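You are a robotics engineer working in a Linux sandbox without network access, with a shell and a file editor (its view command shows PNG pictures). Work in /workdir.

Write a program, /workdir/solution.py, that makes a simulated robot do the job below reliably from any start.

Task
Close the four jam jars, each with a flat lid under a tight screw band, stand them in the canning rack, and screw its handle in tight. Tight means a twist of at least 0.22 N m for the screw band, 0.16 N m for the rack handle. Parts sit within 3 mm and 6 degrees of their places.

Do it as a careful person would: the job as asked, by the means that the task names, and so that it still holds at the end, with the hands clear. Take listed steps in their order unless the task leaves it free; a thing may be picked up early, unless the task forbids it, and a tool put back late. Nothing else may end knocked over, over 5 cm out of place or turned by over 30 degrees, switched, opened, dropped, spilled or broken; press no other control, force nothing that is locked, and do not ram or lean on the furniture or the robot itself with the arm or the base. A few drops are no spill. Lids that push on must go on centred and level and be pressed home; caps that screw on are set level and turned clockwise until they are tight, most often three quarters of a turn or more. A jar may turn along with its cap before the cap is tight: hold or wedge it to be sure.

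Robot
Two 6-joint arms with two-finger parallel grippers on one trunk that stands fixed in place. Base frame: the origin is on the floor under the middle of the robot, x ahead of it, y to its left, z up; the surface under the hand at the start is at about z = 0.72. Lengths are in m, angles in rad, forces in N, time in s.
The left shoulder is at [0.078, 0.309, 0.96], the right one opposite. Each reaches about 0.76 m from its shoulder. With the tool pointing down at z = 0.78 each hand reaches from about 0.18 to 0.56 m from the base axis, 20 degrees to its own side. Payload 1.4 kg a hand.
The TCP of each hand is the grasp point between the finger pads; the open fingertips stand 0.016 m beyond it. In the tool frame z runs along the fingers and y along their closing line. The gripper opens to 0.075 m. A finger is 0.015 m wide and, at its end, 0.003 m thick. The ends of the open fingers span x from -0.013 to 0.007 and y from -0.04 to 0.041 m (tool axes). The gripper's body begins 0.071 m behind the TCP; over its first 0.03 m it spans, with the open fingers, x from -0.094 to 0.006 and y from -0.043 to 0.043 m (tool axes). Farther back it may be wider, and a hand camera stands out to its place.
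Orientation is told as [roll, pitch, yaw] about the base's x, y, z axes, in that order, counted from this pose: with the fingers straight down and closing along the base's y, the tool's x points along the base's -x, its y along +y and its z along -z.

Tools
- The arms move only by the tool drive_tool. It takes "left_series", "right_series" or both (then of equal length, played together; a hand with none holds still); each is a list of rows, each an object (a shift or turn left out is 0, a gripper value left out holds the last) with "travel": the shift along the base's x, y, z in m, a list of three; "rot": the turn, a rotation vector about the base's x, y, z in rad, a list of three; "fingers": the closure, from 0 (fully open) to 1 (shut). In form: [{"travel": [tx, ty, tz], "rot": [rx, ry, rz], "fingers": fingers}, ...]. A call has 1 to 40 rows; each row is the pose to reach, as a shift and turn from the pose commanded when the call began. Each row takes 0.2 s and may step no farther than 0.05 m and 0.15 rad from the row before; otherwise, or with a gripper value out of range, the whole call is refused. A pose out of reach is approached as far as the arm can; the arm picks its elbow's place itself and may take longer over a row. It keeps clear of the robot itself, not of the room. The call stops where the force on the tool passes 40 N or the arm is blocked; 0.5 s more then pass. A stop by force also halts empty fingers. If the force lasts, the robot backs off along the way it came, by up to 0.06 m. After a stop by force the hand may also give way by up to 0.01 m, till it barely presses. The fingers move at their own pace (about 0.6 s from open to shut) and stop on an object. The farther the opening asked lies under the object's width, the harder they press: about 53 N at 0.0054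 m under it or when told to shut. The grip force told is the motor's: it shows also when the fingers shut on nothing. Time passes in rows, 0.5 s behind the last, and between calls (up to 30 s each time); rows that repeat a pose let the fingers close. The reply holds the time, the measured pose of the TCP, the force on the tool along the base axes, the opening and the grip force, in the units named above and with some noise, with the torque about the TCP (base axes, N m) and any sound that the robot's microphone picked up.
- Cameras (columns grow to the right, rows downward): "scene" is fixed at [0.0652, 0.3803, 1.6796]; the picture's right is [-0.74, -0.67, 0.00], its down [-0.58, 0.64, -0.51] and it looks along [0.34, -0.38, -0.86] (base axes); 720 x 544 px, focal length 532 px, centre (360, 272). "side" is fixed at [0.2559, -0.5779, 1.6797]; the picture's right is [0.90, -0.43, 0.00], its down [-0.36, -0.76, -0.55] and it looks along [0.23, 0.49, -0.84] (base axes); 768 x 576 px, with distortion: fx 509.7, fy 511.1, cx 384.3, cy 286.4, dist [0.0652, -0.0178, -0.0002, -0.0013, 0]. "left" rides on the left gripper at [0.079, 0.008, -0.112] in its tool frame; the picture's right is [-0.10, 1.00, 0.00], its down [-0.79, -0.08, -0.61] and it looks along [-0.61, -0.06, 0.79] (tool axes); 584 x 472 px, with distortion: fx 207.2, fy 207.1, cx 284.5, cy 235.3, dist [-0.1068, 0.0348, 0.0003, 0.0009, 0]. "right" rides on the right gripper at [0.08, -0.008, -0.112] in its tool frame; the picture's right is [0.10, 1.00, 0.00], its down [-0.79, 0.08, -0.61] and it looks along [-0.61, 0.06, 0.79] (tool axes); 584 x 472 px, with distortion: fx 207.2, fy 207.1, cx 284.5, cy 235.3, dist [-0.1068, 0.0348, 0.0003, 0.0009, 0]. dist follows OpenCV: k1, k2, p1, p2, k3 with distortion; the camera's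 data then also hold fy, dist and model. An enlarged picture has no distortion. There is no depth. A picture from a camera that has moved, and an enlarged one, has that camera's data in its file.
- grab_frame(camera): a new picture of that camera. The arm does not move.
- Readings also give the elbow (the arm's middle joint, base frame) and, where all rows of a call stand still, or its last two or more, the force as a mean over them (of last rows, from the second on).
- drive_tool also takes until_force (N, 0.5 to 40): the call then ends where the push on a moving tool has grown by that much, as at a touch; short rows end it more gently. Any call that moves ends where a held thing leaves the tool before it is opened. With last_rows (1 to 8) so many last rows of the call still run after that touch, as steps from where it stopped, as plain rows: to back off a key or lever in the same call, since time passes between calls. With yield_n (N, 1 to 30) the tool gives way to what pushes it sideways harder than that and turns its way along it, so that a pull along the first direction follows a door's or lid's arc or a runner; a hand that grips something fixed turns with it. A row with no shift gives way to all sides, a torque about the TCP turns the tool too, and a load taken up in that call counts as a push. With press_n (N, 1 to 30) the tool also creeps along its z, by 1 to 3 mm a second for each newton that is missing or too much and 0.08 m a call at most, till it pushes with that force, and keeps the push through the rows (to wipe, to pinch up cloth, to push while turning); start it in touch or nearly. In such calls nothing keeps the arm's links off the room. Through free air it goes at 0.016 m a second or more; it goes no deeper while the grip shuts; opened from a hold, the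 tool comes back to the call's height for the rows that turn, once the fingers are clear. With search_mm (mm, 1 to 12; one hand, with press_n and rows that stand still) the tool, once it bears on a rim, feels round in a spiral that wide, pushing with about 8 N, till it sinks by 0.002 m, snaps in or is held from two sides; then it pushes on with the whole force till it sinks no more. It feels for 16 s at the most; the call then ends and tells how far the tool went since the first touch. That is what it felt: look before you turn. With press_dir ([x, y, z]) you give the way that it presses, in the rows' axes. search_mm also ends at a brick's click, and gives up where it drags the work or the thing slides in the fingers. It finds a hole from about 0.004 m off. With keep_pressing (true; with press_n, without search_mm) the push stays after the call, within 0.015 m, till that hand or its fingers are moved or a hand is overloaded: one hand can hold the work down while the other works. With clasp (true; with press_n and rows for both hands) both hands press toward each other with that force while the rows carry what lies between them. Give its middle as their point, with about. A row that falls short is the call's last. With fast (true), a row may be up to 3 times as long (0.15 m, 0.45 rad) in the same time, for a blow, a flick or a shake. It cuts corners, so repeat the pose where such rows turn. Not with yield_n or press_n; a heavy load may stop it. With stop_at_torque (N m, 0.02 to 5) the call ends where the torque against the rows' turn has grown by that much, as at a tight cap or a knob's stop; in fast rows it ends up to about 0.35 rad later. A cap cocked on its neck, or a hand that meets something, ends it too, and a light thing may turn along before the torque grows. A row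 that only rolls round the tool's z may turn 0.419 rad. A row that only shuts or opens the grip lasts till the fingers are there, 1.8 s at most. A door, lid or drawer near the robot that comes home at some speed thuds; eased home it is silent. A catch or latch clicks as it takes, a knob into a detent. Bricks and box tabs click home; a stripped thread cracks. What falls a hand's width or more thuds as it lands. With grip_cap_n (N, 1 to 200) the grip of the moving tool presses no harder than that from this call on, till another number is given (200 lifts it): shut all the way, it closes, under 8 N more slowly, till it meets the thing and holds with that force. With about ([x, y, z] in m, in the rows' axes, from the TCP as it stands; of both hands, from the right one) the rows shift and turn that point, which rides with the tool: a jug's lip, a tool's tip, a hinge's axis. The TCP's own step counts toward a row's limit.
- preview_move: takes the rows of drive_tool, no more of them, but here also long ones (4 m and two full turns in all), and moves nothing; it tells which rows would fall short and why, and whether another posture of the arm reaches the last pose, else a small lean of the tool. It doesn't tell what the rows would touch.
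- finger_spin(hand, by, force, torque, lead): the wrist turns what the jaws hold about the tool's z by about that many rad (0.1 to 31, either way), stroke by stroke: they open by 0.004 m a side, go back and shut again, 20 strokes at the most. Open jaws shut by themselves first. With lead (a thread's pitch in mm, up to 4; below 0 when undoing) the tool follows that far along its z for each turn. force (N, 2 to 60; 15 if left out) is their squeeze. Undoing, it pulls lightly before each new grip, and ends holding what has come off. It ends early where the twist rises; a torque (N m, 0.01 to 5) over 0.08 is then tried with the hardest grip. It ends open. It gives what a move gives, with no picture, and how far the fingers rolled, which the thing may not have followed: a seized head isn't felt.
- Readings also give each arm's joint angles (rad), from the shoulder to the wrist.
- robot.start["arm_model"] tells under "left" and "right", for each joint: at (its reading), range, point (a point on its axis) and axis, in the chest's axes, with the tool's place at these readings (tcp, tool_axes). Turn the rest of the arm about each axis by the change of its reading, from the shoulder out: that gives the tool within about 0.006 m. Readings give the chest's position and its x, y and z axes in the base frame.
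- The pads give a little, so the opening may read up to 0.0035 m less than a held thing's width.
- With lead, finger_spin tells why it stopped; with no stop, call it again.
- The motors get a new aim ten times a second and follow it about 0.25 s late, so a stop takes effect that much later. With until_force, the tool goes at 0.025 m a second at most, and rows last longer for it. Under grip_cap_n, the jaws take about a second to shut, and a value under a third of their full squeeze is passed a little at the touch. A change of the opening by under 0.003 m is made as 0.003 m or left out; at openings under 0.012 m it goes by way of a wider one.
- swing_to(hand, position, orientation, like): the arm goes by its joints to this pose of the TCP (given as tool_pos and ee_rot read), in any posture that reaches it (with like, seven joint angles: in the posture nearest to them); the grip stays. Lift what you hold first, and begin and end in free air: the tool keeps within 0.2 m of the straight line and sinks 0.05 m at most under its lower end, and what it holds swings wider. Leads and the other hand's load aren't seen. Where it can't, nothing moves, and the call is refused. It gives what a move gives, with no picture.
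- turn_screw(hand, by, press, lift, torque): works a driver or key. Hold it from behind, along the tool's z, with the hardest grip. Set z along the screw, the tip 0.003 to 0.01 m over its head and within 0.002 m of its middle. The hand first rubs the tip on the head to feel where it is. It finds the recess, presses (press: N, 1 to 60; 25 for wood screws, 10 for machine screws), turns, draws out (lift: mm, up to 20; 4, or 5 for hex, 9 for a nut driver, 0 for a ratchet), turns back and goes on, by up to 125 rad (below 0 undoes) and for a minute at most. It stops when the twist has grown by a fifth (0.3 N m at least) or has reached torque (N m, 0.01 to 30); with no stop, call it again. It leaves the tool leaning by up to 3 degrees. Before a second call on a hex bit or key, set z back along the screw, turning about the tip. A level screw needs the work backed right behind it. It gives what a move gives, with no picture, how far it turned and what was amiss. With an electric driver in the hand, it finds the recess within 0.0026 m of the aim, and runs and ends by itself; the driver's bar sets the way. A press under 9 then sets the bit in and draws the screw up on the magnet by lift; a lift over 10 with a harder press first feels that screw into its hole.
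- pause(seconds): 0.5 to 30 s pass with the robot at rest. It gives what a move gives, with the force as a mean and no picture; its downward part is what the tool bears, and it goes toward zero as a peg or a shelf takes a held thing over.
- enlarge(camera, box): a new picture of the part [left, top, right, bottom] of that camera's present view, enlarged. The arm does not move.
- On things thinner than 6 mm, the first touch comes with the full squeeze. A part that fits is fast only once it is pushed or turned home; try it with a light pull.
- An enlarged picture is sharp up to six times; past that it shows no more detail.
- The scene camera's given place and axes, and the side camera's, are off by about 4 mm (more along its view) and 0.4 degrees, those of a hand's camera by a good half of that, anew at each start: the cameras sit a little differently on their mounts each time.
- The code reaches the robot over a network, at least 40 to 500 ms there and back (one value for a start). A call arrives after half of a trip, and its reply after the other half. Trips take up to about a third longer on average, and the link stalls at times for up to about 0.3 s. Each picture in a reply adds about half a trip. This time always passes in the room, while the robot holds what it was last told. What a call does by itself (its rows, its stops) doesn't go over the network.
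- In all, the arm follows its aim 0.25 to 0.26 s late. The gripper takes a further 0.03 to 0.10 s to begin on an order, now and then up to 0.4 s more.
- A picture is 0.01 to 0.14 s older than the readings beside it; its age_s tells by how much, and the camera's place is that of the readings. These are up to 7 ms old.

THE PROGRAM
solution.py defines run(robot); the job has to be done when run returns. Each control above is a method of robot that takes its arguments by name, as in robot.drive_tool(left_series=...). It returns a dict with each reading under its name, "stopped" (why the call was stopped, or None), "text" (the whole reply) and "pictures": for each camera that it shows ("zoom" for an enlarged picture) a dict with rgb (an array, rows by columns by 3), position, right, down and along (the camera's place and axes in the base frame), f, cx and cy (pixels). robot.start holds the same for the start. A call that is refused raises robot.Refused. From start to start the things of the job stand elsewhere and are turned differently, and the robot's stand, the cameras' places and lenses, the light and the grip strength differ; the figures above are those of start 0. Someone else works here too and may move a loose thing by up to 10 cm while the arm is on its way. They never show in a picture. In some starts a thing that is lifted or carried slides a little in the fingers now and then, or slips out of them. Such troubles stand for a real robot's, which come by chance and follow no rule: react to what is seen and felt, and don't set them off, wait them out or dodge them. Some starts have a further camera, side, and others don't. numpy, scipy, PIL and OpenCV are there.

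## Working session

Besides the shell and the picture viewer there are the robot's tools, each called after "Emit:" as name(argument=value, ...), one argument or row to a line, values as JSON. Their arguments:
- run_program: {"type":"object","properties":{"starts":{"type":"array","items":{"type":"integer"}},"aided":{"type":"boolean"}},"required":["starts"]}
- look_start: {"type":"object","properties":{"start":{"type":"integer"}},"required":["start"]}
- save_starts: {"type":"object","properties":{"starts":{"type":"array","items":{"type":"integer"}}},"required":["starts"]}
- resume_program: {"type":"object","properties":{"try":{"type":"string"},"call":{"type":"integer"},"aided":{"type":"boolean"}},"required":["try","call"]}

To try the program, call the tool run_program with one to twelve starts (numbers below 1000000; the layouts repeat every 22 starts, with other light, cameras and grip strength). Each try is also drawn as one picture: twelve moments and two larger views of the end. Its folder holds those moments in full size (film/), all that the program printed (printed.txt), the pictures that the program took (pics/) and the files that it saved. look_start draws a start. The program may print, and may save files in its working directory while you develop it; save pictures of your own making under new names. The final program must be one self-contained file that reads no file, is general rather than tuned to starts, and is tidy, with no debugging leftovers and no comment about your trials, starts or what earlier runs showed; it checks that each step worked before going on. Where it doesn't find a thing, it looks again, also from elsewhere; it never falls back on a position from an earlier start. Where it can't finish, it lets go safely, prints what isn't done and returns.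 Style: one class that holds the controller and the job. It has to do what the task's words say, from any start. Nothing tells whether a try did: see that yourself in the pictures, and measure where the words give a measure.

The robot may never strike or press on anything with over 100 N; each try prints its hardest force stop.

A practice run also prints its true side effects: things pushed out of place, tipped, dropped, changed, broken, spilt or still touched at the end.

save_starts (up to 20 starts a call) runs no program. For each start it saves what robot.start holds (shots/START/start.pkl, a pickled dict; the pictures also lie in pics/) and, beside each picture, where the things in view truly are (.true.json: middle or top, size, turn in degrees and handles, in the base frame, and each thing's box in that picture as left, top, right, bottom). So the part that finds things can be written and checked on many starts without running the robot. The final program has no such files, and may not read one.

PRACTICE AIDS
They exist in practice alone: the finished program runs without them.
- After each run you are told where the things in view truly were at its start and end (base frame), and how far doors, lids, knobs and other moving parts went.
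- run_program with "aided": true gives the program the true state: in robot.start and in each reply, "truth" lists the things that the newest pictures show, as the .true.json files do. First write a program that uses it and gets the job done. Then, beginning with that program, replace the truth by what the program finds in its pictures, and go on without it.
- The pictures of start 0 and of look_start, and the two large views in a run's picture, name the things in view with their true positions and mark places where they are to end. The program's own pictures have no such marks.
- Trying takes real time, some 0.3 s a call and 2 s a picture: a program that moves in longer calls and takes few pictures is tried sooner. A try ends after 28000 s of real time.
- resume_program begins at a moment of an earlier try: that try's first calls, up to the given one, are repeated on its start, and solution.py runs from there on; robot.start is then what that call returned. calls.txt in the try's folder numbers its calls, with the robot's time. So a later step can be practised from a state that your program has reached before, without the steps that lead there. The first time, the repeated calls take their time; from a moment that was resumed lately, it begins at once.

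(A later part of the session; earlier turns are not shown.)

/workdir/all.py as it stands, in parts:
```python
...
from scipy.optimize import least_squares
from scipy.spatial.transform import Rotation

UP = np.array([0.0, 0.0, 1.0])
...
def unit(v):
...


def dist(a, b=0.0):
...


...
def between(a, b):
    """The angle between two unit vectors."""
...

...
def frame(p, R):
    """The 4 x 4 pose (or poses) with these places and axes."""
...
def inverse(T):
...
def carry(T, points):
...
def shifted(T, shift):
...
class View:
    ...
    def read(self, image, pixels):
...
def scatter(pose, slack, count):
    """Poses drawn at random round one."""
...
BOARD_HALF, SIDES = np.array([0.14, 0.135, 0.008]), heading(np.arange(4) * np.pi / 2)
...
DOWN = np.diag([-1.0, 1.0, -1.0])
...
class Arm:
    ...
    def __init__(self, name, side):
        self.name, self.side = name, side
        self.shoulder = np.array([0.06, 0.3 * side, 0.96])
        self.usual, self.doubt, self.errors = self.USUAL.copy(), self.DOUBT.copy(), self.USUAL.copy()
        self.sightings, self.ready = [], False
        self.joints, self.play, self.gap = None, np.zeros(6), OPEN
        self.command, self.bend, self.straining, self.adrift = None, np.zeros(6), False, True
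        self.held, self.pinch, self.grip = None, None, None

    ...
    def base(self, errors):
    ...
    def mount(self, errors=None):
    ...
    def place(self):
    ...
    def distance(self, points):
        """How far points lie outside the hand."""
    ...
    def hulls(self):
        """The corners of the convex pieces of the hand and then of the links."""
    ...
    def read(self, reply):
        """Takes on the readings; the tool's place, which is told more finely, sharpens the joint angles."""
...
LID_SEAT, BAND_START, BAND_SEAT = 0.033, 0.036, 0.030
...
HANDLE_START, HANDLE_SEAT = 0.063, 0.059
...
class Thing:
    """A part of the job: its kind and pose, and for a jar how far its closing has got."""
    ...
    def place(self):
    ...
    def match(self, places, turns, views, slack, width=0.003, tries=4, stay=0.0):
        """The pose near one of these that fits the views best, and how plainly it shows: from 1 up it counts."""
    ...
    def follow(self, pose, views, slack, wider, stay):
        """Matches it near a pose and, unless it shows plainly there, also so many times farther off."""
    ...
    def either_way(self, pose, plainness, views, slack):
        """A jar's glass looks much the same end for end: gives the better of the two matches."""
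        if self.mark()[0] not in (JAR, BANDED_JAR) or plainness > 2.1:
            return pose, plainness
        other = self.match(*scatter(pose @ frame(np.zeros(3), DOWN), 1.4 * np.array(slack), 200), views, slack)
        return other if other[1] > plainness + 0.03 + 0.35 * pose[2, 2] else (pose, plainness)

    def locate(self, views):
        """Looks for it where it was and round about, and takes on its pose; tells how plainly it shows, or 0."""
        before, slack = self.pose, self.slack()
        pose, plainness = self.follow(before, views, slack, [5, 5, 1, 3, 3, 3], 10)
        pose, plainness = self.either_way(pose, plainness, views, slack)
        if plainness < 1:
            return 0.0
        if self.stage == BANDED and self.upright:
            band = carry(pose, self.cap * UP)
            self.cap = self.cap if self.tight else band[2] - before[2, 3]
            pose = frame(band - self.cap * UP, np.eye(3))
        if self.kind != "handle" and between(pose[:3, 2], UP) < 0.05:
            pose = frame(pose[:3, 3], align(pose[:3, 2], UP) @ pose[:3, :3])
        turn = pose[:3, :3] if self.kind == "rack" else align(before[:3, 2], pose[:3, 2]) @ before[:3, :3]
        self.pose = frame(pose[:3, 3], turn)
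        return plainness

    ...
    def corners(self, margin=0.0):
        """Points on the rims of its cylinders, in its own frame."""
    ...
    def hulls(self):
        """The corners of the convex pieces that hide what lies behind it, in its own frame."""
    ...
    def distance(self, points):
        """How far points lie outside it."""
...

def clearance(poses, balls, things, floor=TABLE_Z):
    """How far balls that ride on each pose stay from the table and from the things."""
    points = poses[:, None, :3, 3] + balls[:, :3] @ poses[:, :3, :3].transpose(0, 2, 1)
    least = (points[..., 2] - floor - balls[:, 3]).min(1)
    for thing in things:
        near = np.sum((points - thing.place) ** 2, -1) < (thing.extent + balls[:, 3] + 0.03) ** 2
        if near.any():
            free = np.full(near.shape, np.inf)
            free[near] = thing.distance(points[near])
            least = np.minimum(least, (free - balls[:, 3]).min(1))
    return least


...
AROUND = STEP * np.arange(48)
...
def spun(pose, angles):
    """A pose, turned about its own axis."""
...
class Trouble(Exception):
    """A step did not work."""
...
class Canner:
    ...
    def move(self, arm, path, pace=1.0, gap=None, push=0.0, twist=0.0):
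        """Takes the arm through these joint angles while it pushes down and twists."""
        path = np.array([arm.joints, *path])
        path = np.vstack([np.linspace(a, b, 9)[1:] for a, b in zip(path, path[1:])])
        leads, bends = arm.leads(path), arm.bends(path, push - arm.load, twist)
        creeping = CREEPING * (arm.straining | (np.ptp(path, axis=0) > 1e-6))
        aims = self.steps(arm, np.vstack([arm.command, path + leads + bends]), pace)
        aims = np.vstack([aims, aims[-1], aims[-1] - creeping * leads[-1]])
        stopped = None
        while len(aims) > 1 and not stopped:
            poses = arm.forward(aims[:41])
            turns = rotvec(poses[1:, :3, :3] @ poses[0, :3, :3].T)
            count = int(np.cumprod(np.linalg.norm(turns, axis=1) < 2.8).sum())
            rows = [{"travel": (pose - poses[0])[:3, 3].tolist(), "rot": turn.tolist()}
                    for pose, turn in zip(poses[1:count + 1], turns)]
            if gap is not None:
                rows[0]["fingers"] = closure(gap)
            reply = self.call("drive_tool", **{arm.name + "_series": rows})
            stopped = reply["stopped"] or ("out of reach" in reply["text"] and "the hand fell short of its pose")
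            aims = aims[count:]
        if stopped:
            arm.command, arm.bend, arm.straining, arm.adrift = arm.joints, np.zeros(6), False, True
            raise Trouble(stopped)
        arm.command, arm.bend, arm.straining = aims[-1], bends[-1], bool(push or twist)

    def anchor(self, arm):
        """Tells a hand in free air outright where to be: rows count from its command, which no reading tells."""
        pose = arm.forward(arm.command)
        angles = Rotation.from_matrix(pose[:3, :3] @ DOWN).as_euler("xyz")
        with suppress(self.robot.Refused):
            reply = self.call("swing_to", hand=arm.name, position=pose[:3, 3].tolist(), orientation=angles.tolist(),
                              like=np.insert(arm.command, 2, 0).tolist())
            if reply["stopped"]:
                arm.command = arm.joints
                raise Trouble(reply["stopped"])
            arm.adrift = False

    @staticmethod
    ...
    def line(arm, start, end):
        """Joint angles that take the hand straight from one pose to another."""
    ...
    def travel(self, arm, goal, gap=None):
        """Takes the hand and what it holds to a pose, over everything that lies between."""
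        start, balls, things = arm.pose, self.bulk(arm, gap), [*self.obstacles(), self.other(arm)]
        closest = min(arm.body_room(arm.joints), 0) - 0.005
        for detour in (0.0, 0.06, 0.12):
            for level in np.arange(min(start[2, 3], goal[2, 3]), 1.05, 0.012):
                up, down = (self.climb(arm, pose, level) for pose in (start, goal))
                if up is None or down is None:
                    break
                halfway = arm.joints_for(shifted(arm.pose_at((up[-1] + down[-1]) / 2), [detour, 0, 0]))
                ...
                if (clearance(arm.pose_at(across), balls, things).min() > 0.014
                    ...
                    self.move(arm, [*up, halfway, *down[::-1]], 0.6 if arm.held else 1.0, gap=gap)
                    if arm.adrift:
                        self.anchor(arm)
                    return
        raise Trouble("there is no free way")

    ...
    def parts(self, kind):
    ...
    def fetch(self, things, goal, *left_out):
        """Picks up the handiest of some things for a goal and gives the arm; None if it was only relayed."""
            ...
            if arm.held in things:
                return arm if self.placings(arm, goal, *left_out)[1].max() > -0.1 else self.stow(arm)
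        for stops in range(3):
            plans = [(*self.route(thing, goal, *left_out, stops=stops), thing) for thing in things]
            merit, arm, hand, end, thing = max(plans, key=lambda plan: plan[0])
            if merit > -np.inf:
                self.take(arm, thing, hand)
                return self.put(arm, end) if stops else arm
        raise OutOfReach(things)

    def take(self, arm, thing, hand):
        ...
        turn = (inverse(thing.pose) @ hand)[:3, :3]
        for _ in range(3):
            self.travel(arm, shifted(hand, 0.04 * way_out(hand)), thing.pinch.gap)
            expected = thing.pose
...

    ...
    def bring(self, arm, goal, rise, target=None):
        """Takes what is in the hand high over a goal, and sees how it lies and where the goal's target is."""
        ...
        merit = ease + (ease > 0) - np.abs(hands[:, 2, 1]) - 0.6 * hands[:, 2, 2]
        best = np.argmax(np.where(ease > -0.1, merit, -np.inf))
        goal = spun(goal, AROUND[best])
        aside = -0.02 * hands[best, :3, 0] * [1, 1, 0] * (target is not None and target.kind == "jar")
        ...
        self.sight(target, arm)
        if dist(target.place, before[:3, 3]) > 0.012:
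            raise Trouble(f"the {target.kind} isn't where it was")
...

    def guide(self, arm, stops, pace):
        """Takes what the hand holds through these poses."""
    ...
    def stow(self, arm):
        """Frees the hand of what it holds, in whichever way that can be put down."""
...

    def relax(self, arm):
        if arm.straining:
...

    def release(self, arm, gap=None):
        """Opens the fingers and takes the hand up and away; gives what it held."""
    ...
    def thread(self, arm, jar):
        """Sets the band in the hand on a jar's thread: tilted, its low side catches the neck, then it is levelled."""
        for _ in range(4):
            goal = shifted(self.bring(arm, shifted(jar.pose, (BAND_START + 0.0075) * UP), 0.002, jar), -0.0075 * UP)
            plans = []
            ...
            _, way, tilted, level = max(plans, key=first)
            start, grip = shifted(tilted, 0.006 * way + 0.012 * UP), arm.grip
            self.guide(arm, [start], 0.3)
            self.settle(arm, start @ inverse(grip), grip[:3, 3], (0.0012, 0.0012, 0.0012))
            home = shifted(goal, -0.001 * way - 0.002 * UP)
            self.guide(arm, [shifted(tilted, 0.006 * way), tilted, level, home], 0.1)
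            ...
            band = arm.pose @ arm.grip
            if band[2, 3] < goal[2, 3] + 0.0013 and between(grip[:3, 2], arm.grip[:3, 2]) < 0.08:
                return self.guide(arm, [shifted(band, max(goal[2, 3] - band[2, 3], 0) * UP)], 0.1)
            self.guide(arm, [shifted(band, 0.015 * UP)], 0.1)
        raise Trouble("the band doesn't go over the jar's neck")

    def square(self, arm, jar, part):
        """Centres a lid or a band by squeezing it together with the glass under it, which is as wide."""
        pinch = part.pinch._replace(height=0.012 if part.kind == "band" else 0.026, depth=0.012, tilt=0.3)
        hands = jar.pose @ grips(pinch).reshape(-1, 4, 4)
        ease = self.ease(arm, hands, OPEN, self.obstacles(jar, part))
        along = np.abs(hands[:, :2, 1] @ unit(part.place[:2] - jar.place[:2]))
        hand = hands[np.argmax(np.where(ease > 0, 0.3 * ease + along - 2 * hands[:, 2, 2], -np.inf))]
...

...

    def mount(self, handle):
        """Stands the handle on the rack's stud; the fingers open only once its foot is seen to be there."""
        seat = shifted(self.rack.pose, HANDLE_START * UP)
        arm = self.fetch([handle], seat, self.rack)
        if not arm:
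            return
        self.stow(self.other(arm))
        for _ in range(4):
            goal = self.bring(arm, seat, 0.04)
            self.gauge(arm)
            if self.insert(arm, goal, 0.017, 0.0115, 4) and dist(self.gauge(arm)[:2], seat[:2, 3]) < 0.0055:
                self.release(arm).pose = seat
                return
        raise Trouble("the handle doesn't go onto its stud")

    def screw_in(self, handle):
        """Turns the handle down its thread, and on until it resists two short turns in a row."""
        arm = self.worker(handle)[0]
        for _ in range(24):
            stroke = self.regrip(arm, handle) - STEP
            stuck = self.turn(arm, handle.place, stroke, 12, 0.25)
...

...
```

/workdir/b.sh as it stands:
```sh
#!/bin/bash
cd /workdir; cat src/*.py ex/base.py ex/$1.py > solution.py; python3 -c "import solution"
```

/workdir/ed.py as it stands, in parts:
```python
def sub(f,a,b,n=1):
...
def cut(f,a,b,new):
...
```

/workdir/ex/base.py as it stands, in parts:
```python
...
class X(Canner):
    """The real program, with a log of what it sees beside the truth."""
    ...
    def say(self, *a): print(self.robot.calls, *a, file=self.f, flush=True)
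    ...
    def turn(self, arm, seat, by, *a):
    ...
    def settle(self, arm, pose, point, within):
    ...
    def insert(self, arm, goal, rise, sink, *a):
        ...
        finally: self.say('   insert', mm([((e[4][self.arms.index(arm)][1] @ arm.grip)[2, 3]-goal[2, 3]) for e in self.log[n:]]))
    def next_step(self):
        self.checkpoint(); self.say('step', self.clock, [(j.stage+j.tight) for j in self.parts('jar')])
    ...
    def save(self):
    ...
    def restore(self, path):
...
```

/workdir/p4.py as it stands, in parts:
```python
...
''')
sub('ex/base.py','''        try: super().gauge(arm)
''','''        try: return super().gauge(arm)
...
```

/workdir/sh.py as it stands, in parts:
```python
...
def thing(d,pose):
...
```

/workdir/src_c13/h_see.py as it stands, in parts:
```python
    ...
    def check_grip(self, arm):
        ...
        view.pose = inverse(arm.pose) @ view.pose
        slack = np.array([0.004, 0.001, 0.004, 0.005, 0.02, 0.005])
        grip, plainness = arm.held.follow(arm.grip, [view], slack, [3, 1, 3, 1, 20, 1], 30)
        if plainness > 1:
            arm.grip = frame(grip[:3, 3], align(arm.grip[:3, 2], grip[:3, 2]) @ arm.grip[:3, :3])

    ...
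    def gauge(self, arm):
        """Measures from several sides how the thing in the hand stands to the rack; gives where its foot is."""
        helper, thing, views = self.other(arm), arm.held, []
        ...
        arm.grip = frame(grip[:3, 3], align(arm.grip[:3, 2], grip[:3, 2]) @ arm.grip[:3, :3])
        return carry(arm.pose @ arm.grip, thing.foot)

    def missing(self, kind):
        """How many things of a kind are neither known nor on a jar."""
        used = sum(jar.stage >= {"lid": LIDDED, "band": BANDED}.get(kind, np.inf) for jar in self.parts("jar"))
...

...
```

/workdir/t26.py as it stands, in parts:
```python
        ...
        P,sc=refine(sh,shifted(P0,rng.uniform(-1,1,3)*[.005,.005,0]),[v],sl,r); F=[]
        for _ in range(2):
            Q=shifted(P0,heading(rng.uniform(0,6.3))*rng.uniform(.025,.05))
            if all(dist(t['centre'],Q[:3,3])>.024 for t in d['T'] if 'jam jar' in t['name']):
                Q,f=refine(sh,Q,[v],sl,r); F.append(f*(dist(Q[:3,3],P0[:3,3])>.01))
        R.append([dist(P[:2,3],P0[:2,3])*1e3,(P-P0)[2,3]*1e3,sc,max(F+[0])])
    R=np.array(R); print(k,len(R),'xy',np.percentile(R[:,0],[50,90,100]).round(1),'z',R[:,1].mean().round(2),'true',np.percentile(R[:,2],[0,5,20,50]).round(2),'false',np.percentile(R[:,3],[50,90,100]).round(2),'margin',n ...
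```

```bash
cd /workdir && cat t87.py; cat t88.py; cat sh.py; cat ed.py; ls ex
```

```text
# band in hand: tilt estimate vs truth
from sh import *
import sys
rows=[]; K=sys.argv[2]
for r in sorted(glob.glob('runs/03[35]_*'))[int(sys.argv[1])::2]:
    D=data(r[5:]); 
    for p,d in zip(D,D[1:]):
        if d['tag']!='held' or d['kind']!=K: continue
        T=[t for t in d['T'] if K in t['name']]
        if not T: continue
        t=near(d,K,d['found'][:3,3]); w=masked(d,d['views'][0]); w.pose=inverse(d['tool'])@w.pose; g=inverse(d['tool'])@d['guess']; th=Thing(K,g); out=[]
        for roll,pitch,wide in ((.005,.02,0),(.005,.3,0),(.07,.2,0),(.1,.3,0)):
            slack=np.array([.004,.001,.004,roll,pitch,roll])
            P,pl=th.around(g,[w],slack,[1,1,1,1,wide,1] if wide>1 else 1,0 if wide else 30); P=d['tool']@P
            out+=[np.degrees(between(P[:3,2],UP)),1e3*dist(P[:3,3],d['found'][:3,3])]
        rows.append((int(r[-3:]),d['end'],p['kind']==K and p['tag']=='sight',t['tilt'],*out))
pickle.dump(rows,open('bt%s.pkl'%sys.argv[1],'wb'))
import pickle,numpy as np
np.set_printoptions(precision=1,suppress=True,linewidth=170)
R=np.array(pickle.load(open('/workdir/bt0.pkl','rb'))+pickle.load(open('/workdir/bt1.pkl','rb')))
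for f in (1,0):
    A=R[R[:,2]==f]
    if not len(A): continue
    print('first' if f else 'later',len(A),'true tilt hist',np.bincount(A[:,3].astype(int))[:14])
    for k in (4,6,8,10): e=A[:,k]-A[:,3]; print('  err mean %.2f sd %.2f max %.1f  shift %.2f max %.1f'%(e.mean(),e.std(),abs(e).max(),A[:,k+1].mean(),A[:,k+1].max()))
print(R[(R[:,3]>=4)|(R[:,10]>4.5)][:8])
# sh.py RUN call... : overlays of the records ending at these calls
import sys
from dd import *
def masked(d,v):
    w=view(v); p=d['found'][:3,3]
    return w.without(carry(P,h) for k,s,P in d['others'] if k not in('rack','board') and (d['kind']=='rack' or dist(w.eye,P[:3,3])<dist(w.eye,p)) for h in Thing(k,P,s).hulls())
def thing(d,pose):
    th=Thing(d['kind'],pose,d['stage']); th.cap=d['cap']; return th
def tile(d,v,size=360,zoom=.13):
    w=masked(d,v); th=thing(d,d['found']); sh,l,h=th.mark(); P=shifted(th.pose,h*th.axis); rgb=(np.exp(w.logs)-10)*(.45+.55*w.clear[...,None])
    im=cv2.resize(crop(draw(w,[(sh,P)],rgb),w,P[:3,3],zoom),(size,size),interpolation=cv2.INTER_AREA)
    cv2.putText(im,'%s %s %.2f'%(d['id'][4:].split(':')[0],d['end'],judge(sh,P,[w])/l),(3,14),0,.5,(0,255,255),1); return im
if __name__=='__main__':
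    ims=[]
    for a in sys.argv[1:]:
        if not a.isdigit() or '_' in a: D=data(a); continue
        ims+=[tile(d,v) for d in D if d['end']==int(a) for v in d['views']]
    mont(ims,'v/a.png',min(4,len(ims)),360,360)
def sub(f,a,b,n=1):
    f=f if '/' in f else 'src/'+[g for g in __import__('os').listdir('src') if g.startswith(f)][0]
    s=open(f).read(); assert a in s,(f,a); open(f,'w').write(s.replace(a,b) if n==0 else s.replace(a,b,n))
def cut(f,a,b,new):
    f=f if '/' in f else 'src/'+[g for g in __import__('os').listdir('src') if g.startswith(f)][0]
    s=open(f).read(); i=s.index(a); j=s.index(b,i+1) if b else len(s); open(f,'w').write(s[:i]+new+s[j:])
aid11.py
base.py
base_old.py
core.py
e1.py
e10.py
e11.py
e12.py
e13.py
e14.py
e15.py
e16.py
e17.py
e18.py
e19.py
e2.py
e20.py
e3.py
e30.py
e31.py
e4.py
e40.py
e5.py
e6.py
e7.py
e8.py
e9.py
go.py
```

```bash
cd /workdir && python3 - <<'E'
from ed import *
# anchor after every travel
sub('f_ctl','arm.command, arm.bend, arm.straining, arm.adrift = arm.joints, np.zeros(6), False, True','arm.command, arm.bend, arm.straining = arm.joints, np.zeros(6), False')
sub('f_ctl','            arm.adrift = False\n','')
sub('d_arm','self.command, self.bend, self.straining, self.adrift = None, np.zeros(6), False, True','self.command, self.bend, self.straining = None, np.zeros(6), False')
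sub('h_plan','''                    if arm.adrift:
                        self.anchor(arm)
                    return
''','''                    return self.anchor(arm)
''')
# either way
cut('e_world','''        other = self.match(*scatter(pose @ frame(np.zeros(3), DOWN)''','''    def locate(''','''        for _ in range(2):
            other = self.match(*scatter(pose @ frame(np.zeros(3), DOWN), 1.4 * np.array(slack), 200), views, slack)
            if other[1] < plainness + 0.03 + 0.35 * pose[2, 2]:
                break
            pose, plainness = other
        return pose, plainness

''')
sub('i_pick','''        if dist(target.place, before[:3, 3]) > 0.012:''','''        if dist(target.place, before[:3, 3]) > 0.012 or not target.upright:''')
# band in the hand
sub('h_see','''        slack = np.array([0.004, 0.001, 0.004, 0.005, 0.02, 0.005])
        grip, plainness = arm.held.follow(arm.grip, [view], slack, [3, 1, 3, 1, 20, 1], 30)
''','''        roll, pitch = (0.1, 0.3) if arm.held.kind == "band" else (0.005, 0.02)
        slack = np.array([0.004, 0.001, 0.004, roll, pitch, roll])
        grip, plainness = arm.held.follow(arm.grip, [view], slack, [3, 1, 3, 1, 0.4 / pitch, 1], 30)
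''')
sub('j_job','''        for _ in range(4):
            goal = shifted(self.bring(arm, shifted(jar.pose, (BAND_START''','''        for _ in range(3):
            goal = shifted(self.bring(arm, shifted(jar.pose, (BAND_START''')
sub('j_job','''            start, grip = shifted(tilted, 0.006 * way + 0.012 * UP), arm.grip
            self.guide(arm, [start], 0.3)
            self.settle(arm, start @ inverse(grip), grip[:3, 3], (0.0012, 0.0012, 0.0012))
''','''            start = shifted(tilted, 0.006 * way + 0.012 * UP)
            self.guide(arm, [start], 0.3)
            self.settle(arm, start @ inverse(arm.grip), arm.grip[:3, 3], (0.0012, 0.0012, 0.0012))
''')
sub('j_job','between(grip[:3, 2], arm.grip[:3, 2]) < 0.08','between(band[:3, 2], UP) < 0.1')
sub('j_job','''        raise Trouble("the band doesn't go over the jar's neck")

    def square(self, arm, jar, part):
        """Centres a lid or a band by squeezing it together with the glass under it, which is as wide."""
''','''        self.stow(arm)
        for way in SIDES[:2]:
            self.square(arm, jar, Thing("lid", shifted(jar.pose, LID_SEAT * UP)), way)
        raise Trouble("the band doesn't go over the jar's neck")

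    def square(self, arm, jar, part, way=None):
        """Centres a lid or a band one way by squeezing it together with the glass under it, which is as wide."""
''')
sub('j_job','''unit(part.place[:2] - jar.place[:2]))''','''unit((part.place - jar.place if way is None else way)[:2]))''')
# mount
cut('j_job','''    def mount(self, handle):''','''    def screw_in(''','''    def mount(self, handle):
        """Stands the handle on the rack's stud; the fingers open only once its thread is felt to hold."""
        seat = shifted(self.rack.pose, HANDLE_START * UP)
        arm = self.fetch([handle], seat, self.rack)
        if not arm:
            return
        self.stow(self.other(arm))
        for _ in range(3):
            goal = self.bring(arm, seat, 0.04)
            self.gauge(arm)
            if self.insert(arm, goal, 0.017, 0.0115, 4):
                handle.pose = arm.pose @ arm.grip
                self.turn(arm, handle.place, 0.35, 5)
                if self.holds(arm):
                    self.release(arm).pose = seat
                    return
        self.stow(arm)
        raise Trouble("the handle doesn't go onto its stud")

''')
sub('i_pick','''    def relax(self, arm):''','''    def holds(self, arm):
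        """Tells whether what is in the hand stays down under a light pull."""
        low = arm.pose
        self.move(arm, self.line(arm, low, shifted(low, 0.006 * UP)), 0.1, push=-4)
        return arm.place[2] < low[2, 3] + 0.006

    def relax(self, arm):''')
sub('i_pick','''        best = np.argmax(np.where(ease > -0.1, merit, -np.inf))
        goal = spun(goal, AROUND[best])''','''        if arm.held.kind == "handle":
            merit += (np.roll(ease, 3) > 0) - arm.side * hands[:, 1, 2]
        best = np.argmax(np.where(ease > -0.1, merit, -np.inf))
        goal = spun(goal, AROUND[best])''')
sub('h_see','''        """Measures from several sides how the thing in the hand stands to the rack; gives where its foot is."""''','''        """Measures from several sides how the thing in the hand stands to the rack."""''')
sub('h_see','''        return carry(arm.pose @ arm.grip, thing.foot)

    def missing''','''
    def missing''')
sub('ex/base.py','''    def next_step(self):''','''    def holds(self, arm):
        z = arm.place[2]; r = super().holds(arm); self.say('   holds', r, 'rise %.1f' % ((arm.place[2]-z)*1e3), 'F %.1f' % arm.force[2]); return r
    def next_step(self):''')
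E
cat > ex/e41.py <<'E'

def run(robot):
    x = X(robot); x.restore(open('/workdir/ck.txt').read().strip())
    try:
        for _ in range(1): x.next_step()
    finally:
        x.save(); print(open('log.txt').read())
E
grep -n "def vantages" -A14 src/h_see.py; ls runs/035_start187 | grep ck_ | tail -12 | head -5
```

```text
59:    def vantages(self, arm, foot):
60-        """Two poses, far apart, from which the other hand's camera sees past this hand and the jars to a point."""
61-        helper = self.other(arm)
62-        poses = self.outlooks(helper, (foot + self.rack.place) / 2)
63-        poses = poses[clearance(poses, hand_balls(OPEN), [arm]) > 0.035]
64-        sights = (poses @ helper.eye)[:, :3, 3] - foot
65-        rays = foot + np.linspace(0.1, 1, 19)[:, None, None] * sights
66-        gaps = [arm.distance(rays) - 0.008, *(jar.distance(rays + 0.015 * UP) for jar in self.parts("jar"))]
67-        gaps = np.min(gaps, (0, 1), initial=0.002)
68-        free = np.argsort(-gaps, kind="stable")[:300]
69-        sights, gaps = unit(sights[free]), gaps[free]
70-        merit = np.abs(np.cross(sights[:, None], sights)[..., 2]) + 40 * (gaps[:, None] + gaps)
71-        return poses[free[list(np.unravel_index(np.argmax(merit), merit.shape))]] if len(free) else []
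72-
73-    def gauge(self, arm):
ck_0546.pkl
ck_0561.pkl
ck_0576.pkl
ck_0593.pkl
ck_0760.pkl
```

```bash
cd /workdir && python3 - <<'E'
from ed import *
sub('h_see','''        gaps = [arm.distance(rays) - 0.008, *(jar.distance(rays + 0.015 * UP) for jar in self.parts("jar"))]
        gaps = np.min(gaps, (0, 1), initial=0.002)
''','''        gaps = [hull_distance(hull, rays + height * UP) for hull in arm.hulls() for height in (0.0, 0.025)]
        gaps = np.min(gaps + [jar.distance(rays + 0.015 * UP) for jar in self.parts("jar")], (0, 1), initial=0.002)
''')
sub('e_world','''def clearance(''','''def hull_distance(corners, points):
    """About how far points lie outside the convex body with these corners."""
    faces = ConvexHull(corners).equations
    return (points @ faces[:, :3].T + faces[:, 3]).max(-1)


def clearance(''')
sub('a_geom','''from scipy.spatial.transform''','''from scipy.spatial import ConvexHull
from scipy.spatial.transform''')
E
sed -n 80,130p mock.py; export OMP_NUM_THREADS=1; ./b.sh go; timeout 560 python3 mock.py 11 21 2>&1 | tail -12
```

```text
        def gaps(e): R=foot+np.linspace(.1,1,19)[:,None]*e; return '%.0f/%.0f'%(1e3*arm.distance(R).min(),1e3*min(j.distance(R+.015*UP).min() for j in s.parts('jar')))
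        print(arm.name[0],[(round(np.degrees(np.arctan2(e[1],e[0]))),round(np.degrees(np.arcsin(unit(e)[2]))),gaps(e)) for e in s.eyes[:-1]],end=' '); return r
    def turn(s,arm,*a,**o):
        super().turn(arm,*a,**o); s.h=getattr(s,'h',0)+(arm.held.kind=='handle'); arm.held.kind=='handle' and s.h==1 and print('stroke %.0f'%np.degrees(a[1]),end=' '); return s.h>1
    def grasp(s,arm,th,hand):
        e=endwise(inverse(th.pose)@hand); s.robot.width=th.pinch.length if e else th.pinch.width; super().grasp(arm,th,hand)
        if s.V: print(arm.name[0],th.kind+'END'*int(e),th.place.round(2),'lean%.0f'%np.degrees(between(hand[:3,2],-UP)),end='; ')
    def tighten(s,*a): s.robot.width=.055; super().tighten(*a)
    V=False
if __name__=='__main__':
    import os,time; os.chdir('/workdir'); M.V='v' in sys.argv; M.edge='e' in sys.argv
    for n in [a for a in sys.argv[1:] if a.isdigit()]: t0=time.time(); m=Mock(int(n)); c=M(m); print('== mock',n,c.work(),'calls',m.n,'clock',round(m.clock),'cpu %d'%(time.time()-t0),flush=True)
r [(94, 34, '63/46'), (169, 31, '58/42')] stroke 20 == mock 11 [] calls 515 clock 1177 cpu 7
r [(76, 35, '59/42'), (154, 31, '59/40')] stroke 20 == mock 21 [] calls 522 clock 1205 cpu 11
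```

```bash
cd /workdir && echo /workdir/runs/035_start187/ck_0593.pkl > ck.txt && ./b.sh e41 && sed -n 1,5p runs/035_start187/calls.txt; grep -n '^593 \|^ *593' runs/035_start187/calls.txt | head -3
```

```text
1 1.1 s pause
2 2.3 s pause
3 6.9 s drive_tool
4 7.8 s swing_to
5 11.7 s drive_tool
593:593 1451.5 s enlarge
```

Emit:
resume_program(
  try="035_start187",
  call=593,
  aided=true,
)

```text
start 187: the program ran to its end; ended at 1537 s after 41 calls; force stops 0; side effects: none; picture: runs/036_start187/film.png
truly, at the start (base frame, m): canning rack middle [0.508, -0.079, 0.737], turned -90.0 degrees; strawberry jam jar middle [0.685, 0.016, 0.753], turned -5.0 degrees; flat lid middle [0.558, 0.155, 0.747], turned -90.0 degrees; strawberry jam jar middle [0.642, 0.329, 0.769], turned 94.0 degrees; flat lid middle [0.558, 0.235, 0.747], turned -90.0 degrees; strawberry jam jar middle [0.695, -0.331, 0.769], turned 64.0 degrees; flat lid middle [0.563, -0.326, 0.747], turned -98.0 degrees; strawberry jam jar middle [0.642, -0.417, 0.769], turned -58.0 degrees; flat lid middle [0.553, -0.405, 0.747], turned -98.0 degrees; screw band middle [0.458, 0.099, 0.743], turned 127.0 degrees; screw band middle [0.411, 0.297, 0.738], turned -143.0 degrees; screw band middle [0.439, -0.29, 0.743], turned 92.0 degrees; screw band middle [0.39, -0.378, 0.727], turned -170.0 degrees; rack handle middle [0.609, -0.493, 0.749], turned -75.0 degrees; jam jar board middle [0.563, 0.23, 0.732], turned -90.0 degrees; jam jar board middle [0.558, -0.401, 0.733], turned -98.0 degrees
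truly, at the end (base frame, m): canning rack middle [0.507, -0.079, 0.737], turned -90.0 degrees; strawberry jam jar middle [0.462, -0.034, 0.758], turned 133.0 degrees; flat lid middle [0.463, -0.121, 0.791], turned 65.0 degrees; strawberry jam jar middle [0.463, -0.121, 0.758], turned -21.0 degrees; flat lid middle [0.463, -0.034, 0.791], turned 81.0 degrees; strawberry jam jar middle [0.552, -0.035, 0.758], turned -100.0 degrees; flat lid middle [0.552, -0.036, 0.791], turned 48.0 degrees; strawberry jam jar middle [0.549, -0.123, 0.758], turned 145.0 degrees; flat lid middle [0.549, -0.123, 0.791], turned 174.0 degrees; screw band middle [0.463, -0.121, 0.788], turned -155.0 degrees; screw band middle [0.462, -0.034, 0.788], turned 40.0 degrees; screw band middle [0.549, -0.123, 0.788], turned 52.0 degrees; screw band middle [0.552, -0.035, 0.788], turned 129.0 degrees; rack handle middle [0.507, -0.079, 0.787], turned -77.0 degrees; leaflet middle [0.838, -0.05, 0.853], turned -91.0 degrees; jam jar board middle [0.563, 0.23, 0.732], turned -90.0 degrees
593 step 0 [3, 3, 3, 3]
598    sight handle  1.8 v1 moved 7.3 3.3 -0.4  err 2.3 1.2 -0.0 tilt 82/84
601    sight handle  1.8 v1 moved 0.2 -0.7 -0.1  err 2.5 0.5 -0.1 tilt 80/84
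604    grasp right handle [ 0.622 -0.49   0.749] gap 31.6 lean 35 to axis -45
607    grip handle  2.0 slid 1.4 -1.0 0.8 0.5deg err 1.5 1.5 2.6 tilt 1/5
621    gauge v8 1.7 foot -2.9 -7.6 71.4 moved -0.4 -5.1 -3.3 tilt 4.9/5 relerr 0.5 -0.2 -1.9
628    insert 14.3 16.3 15.2 16.9 17.7 -0.2 -1.5
630    turn 20 False tilt 49 -0.1 T 0.06
631    holds True rise 4.1 F -7.3
```

```bash
cd /workdir && python3 - <<'E'
from ed import *
sub('i_pick','''0.006 * UP)), 0.1, push=-4)
        return arm.place[2] < low[2, 3] + 0.006''','''0.006 * UP)), 0.1, push=-3.5)
        return arm.place[2] < low[2, 3] + 0.008''')
E
echo /workdir/runs/035_start197/ck_0629.pkl > ck.txt && ./b.sh e41 && echo built
```

```text
built
```

Emit:
resume_program(
  try="035_start197",
  call=629,
  aided=true,
)

```text
start 197: the program ran to its end; ended at 1751 s after 43 calls; force stops 0; side effects: none; picture: runs/037_start197/film.png
truly, at the start (base frame, m): canning rack middle [0.455, -0.117, 0.737], turned 93.0 degrees; strawberry jam jar middle [0.682, -0.006, 0.753], turned -154.0 degrees; flat lid middle [0.558, 0.105, 0.747], turned -90.0 degrees; strawberry jam jar middle [0.575, 0.283, 0.769], turned 10.0 degrees; flat lid middle [0.558, 0.185, 0.747], turned -90.0 degrees; strawberry jam jar middle [0.538, -0.6, 0.747], turned -1.0 degrees; flat lid middle [0.549, -0.334, 0.747], turned -89.0 degrees; strawberry jam jar middle [0.685, -0.405, 0.769], turned 7.0 degrees; flat lid middle [0.551, -0.413, 0.747], turned -89.0 degrees; screw band middle [0.421, 0.061, 0.738], turned -36.0 degrees; screw band middle [0.443, 0.238, 0.743], turned -5.0 degrees; screw band middle [0.466, -0.371, 0.743], turned -128.0 degrees; screw band middle [0.444, -0.465, 0.743],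 turned -163.0 degrees; rack handle middle [0.57, -0.478, 0.749], turned -80.0 degrees; yellow t-shirt middle [0.571, -0.751, 0.752], its own corners (two of the hem, then the upper outer ends) [[0.484, -0.759, 0.722], [0.557, -0.746, 0.721], [0.617, -0.85, 0.721], [0.513, -0.675, 0.721]], the middle of its top edge [0.659, -0.774, 0.722], 21% lying open; jam jar board middle [0.563, 0.18, 0.732], turned -90.0 degrees
truly, at the end (base frame, m): canning rack middle [0.451, -0.12, 0.737], turned 93.0 degrees; strawberry jam jar middle [0.41, -0.168, 0.758], turned -62.0 degrees; flat lid middle [0.41, -0.168, 0.791], turned 146.0 degrees; strawberry jam jar middle [0.405, -0.077, 0.758], turned -175.0 degrees; flat lid middle [0.405, -0.077, 0.791], turned -154.0 degrees; strawberry jam jar middle [0.497, -0.161, 0.758], turned 154.0 degrees; flat lid middle [0.491, -0.074, 0.791], turned -137.0 degrees; strawberry jam jar middle [0.491, -0.074, 0.758], turned -165.0 degrees; flat lid middle [0.497, -0.16, 0.791], turned -118.0 degrees; screw band middle [0.405, -0.077, 0.788], turned -155.0 degrees; screw band middle [0.41, -0.168, 0.788], turned 33.0 degrees; screw band middle [0.491, -0.074, 0.788], turned 16.0 degrees; screw band middle [0.497, -0.161, 0.788], turned 1.0 degrees; rack handle middle [0.451, -0.12, 0.787], turned -138.0 degrees; jam jar board middle [0.556, -0.408, 0.733], turned -89.0 degrees; jam jar board middle [0.563, 0.18, 0.732], turned -90.0 degrees
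629 step 0 [3, 3, 3, 3]
634    sight handle  2.1 v1 moved -3.3 0.7 -0.1  err -0.4 -0.2 -0.1 tilt 81/84
638    grasp right handle [ 0.567 -0.48   0.749] gap 31.1 lean 36 to axis -45
642    grip handle  2.4 slid -2.0 -0.9 3.9 1.4deg err -1.3 2.8 -1.4 tilt 1/4
657    gauge v8 2.0 foot 0.3 -7.9 71.2 moved 2.6 -7.8 0.7 tilt 4.3/4 relerr -0.5 0.9 -2.3
664    settle 6 0.7 [ 0.45 -0.13  0.85]
666    insert 14.1 15.4 14.7 16.5 18.0 18.1 17.5 1.9 -1.5
668    turn 20 False tilt 49 0.1 T 0.03
669    holds True rise 2.6 F -8.5
```

```bash
cd /workdir && ./b.sh go && python3 lint.py 2>&1 | tail -5
```

```text
once: []
2033 lines
```

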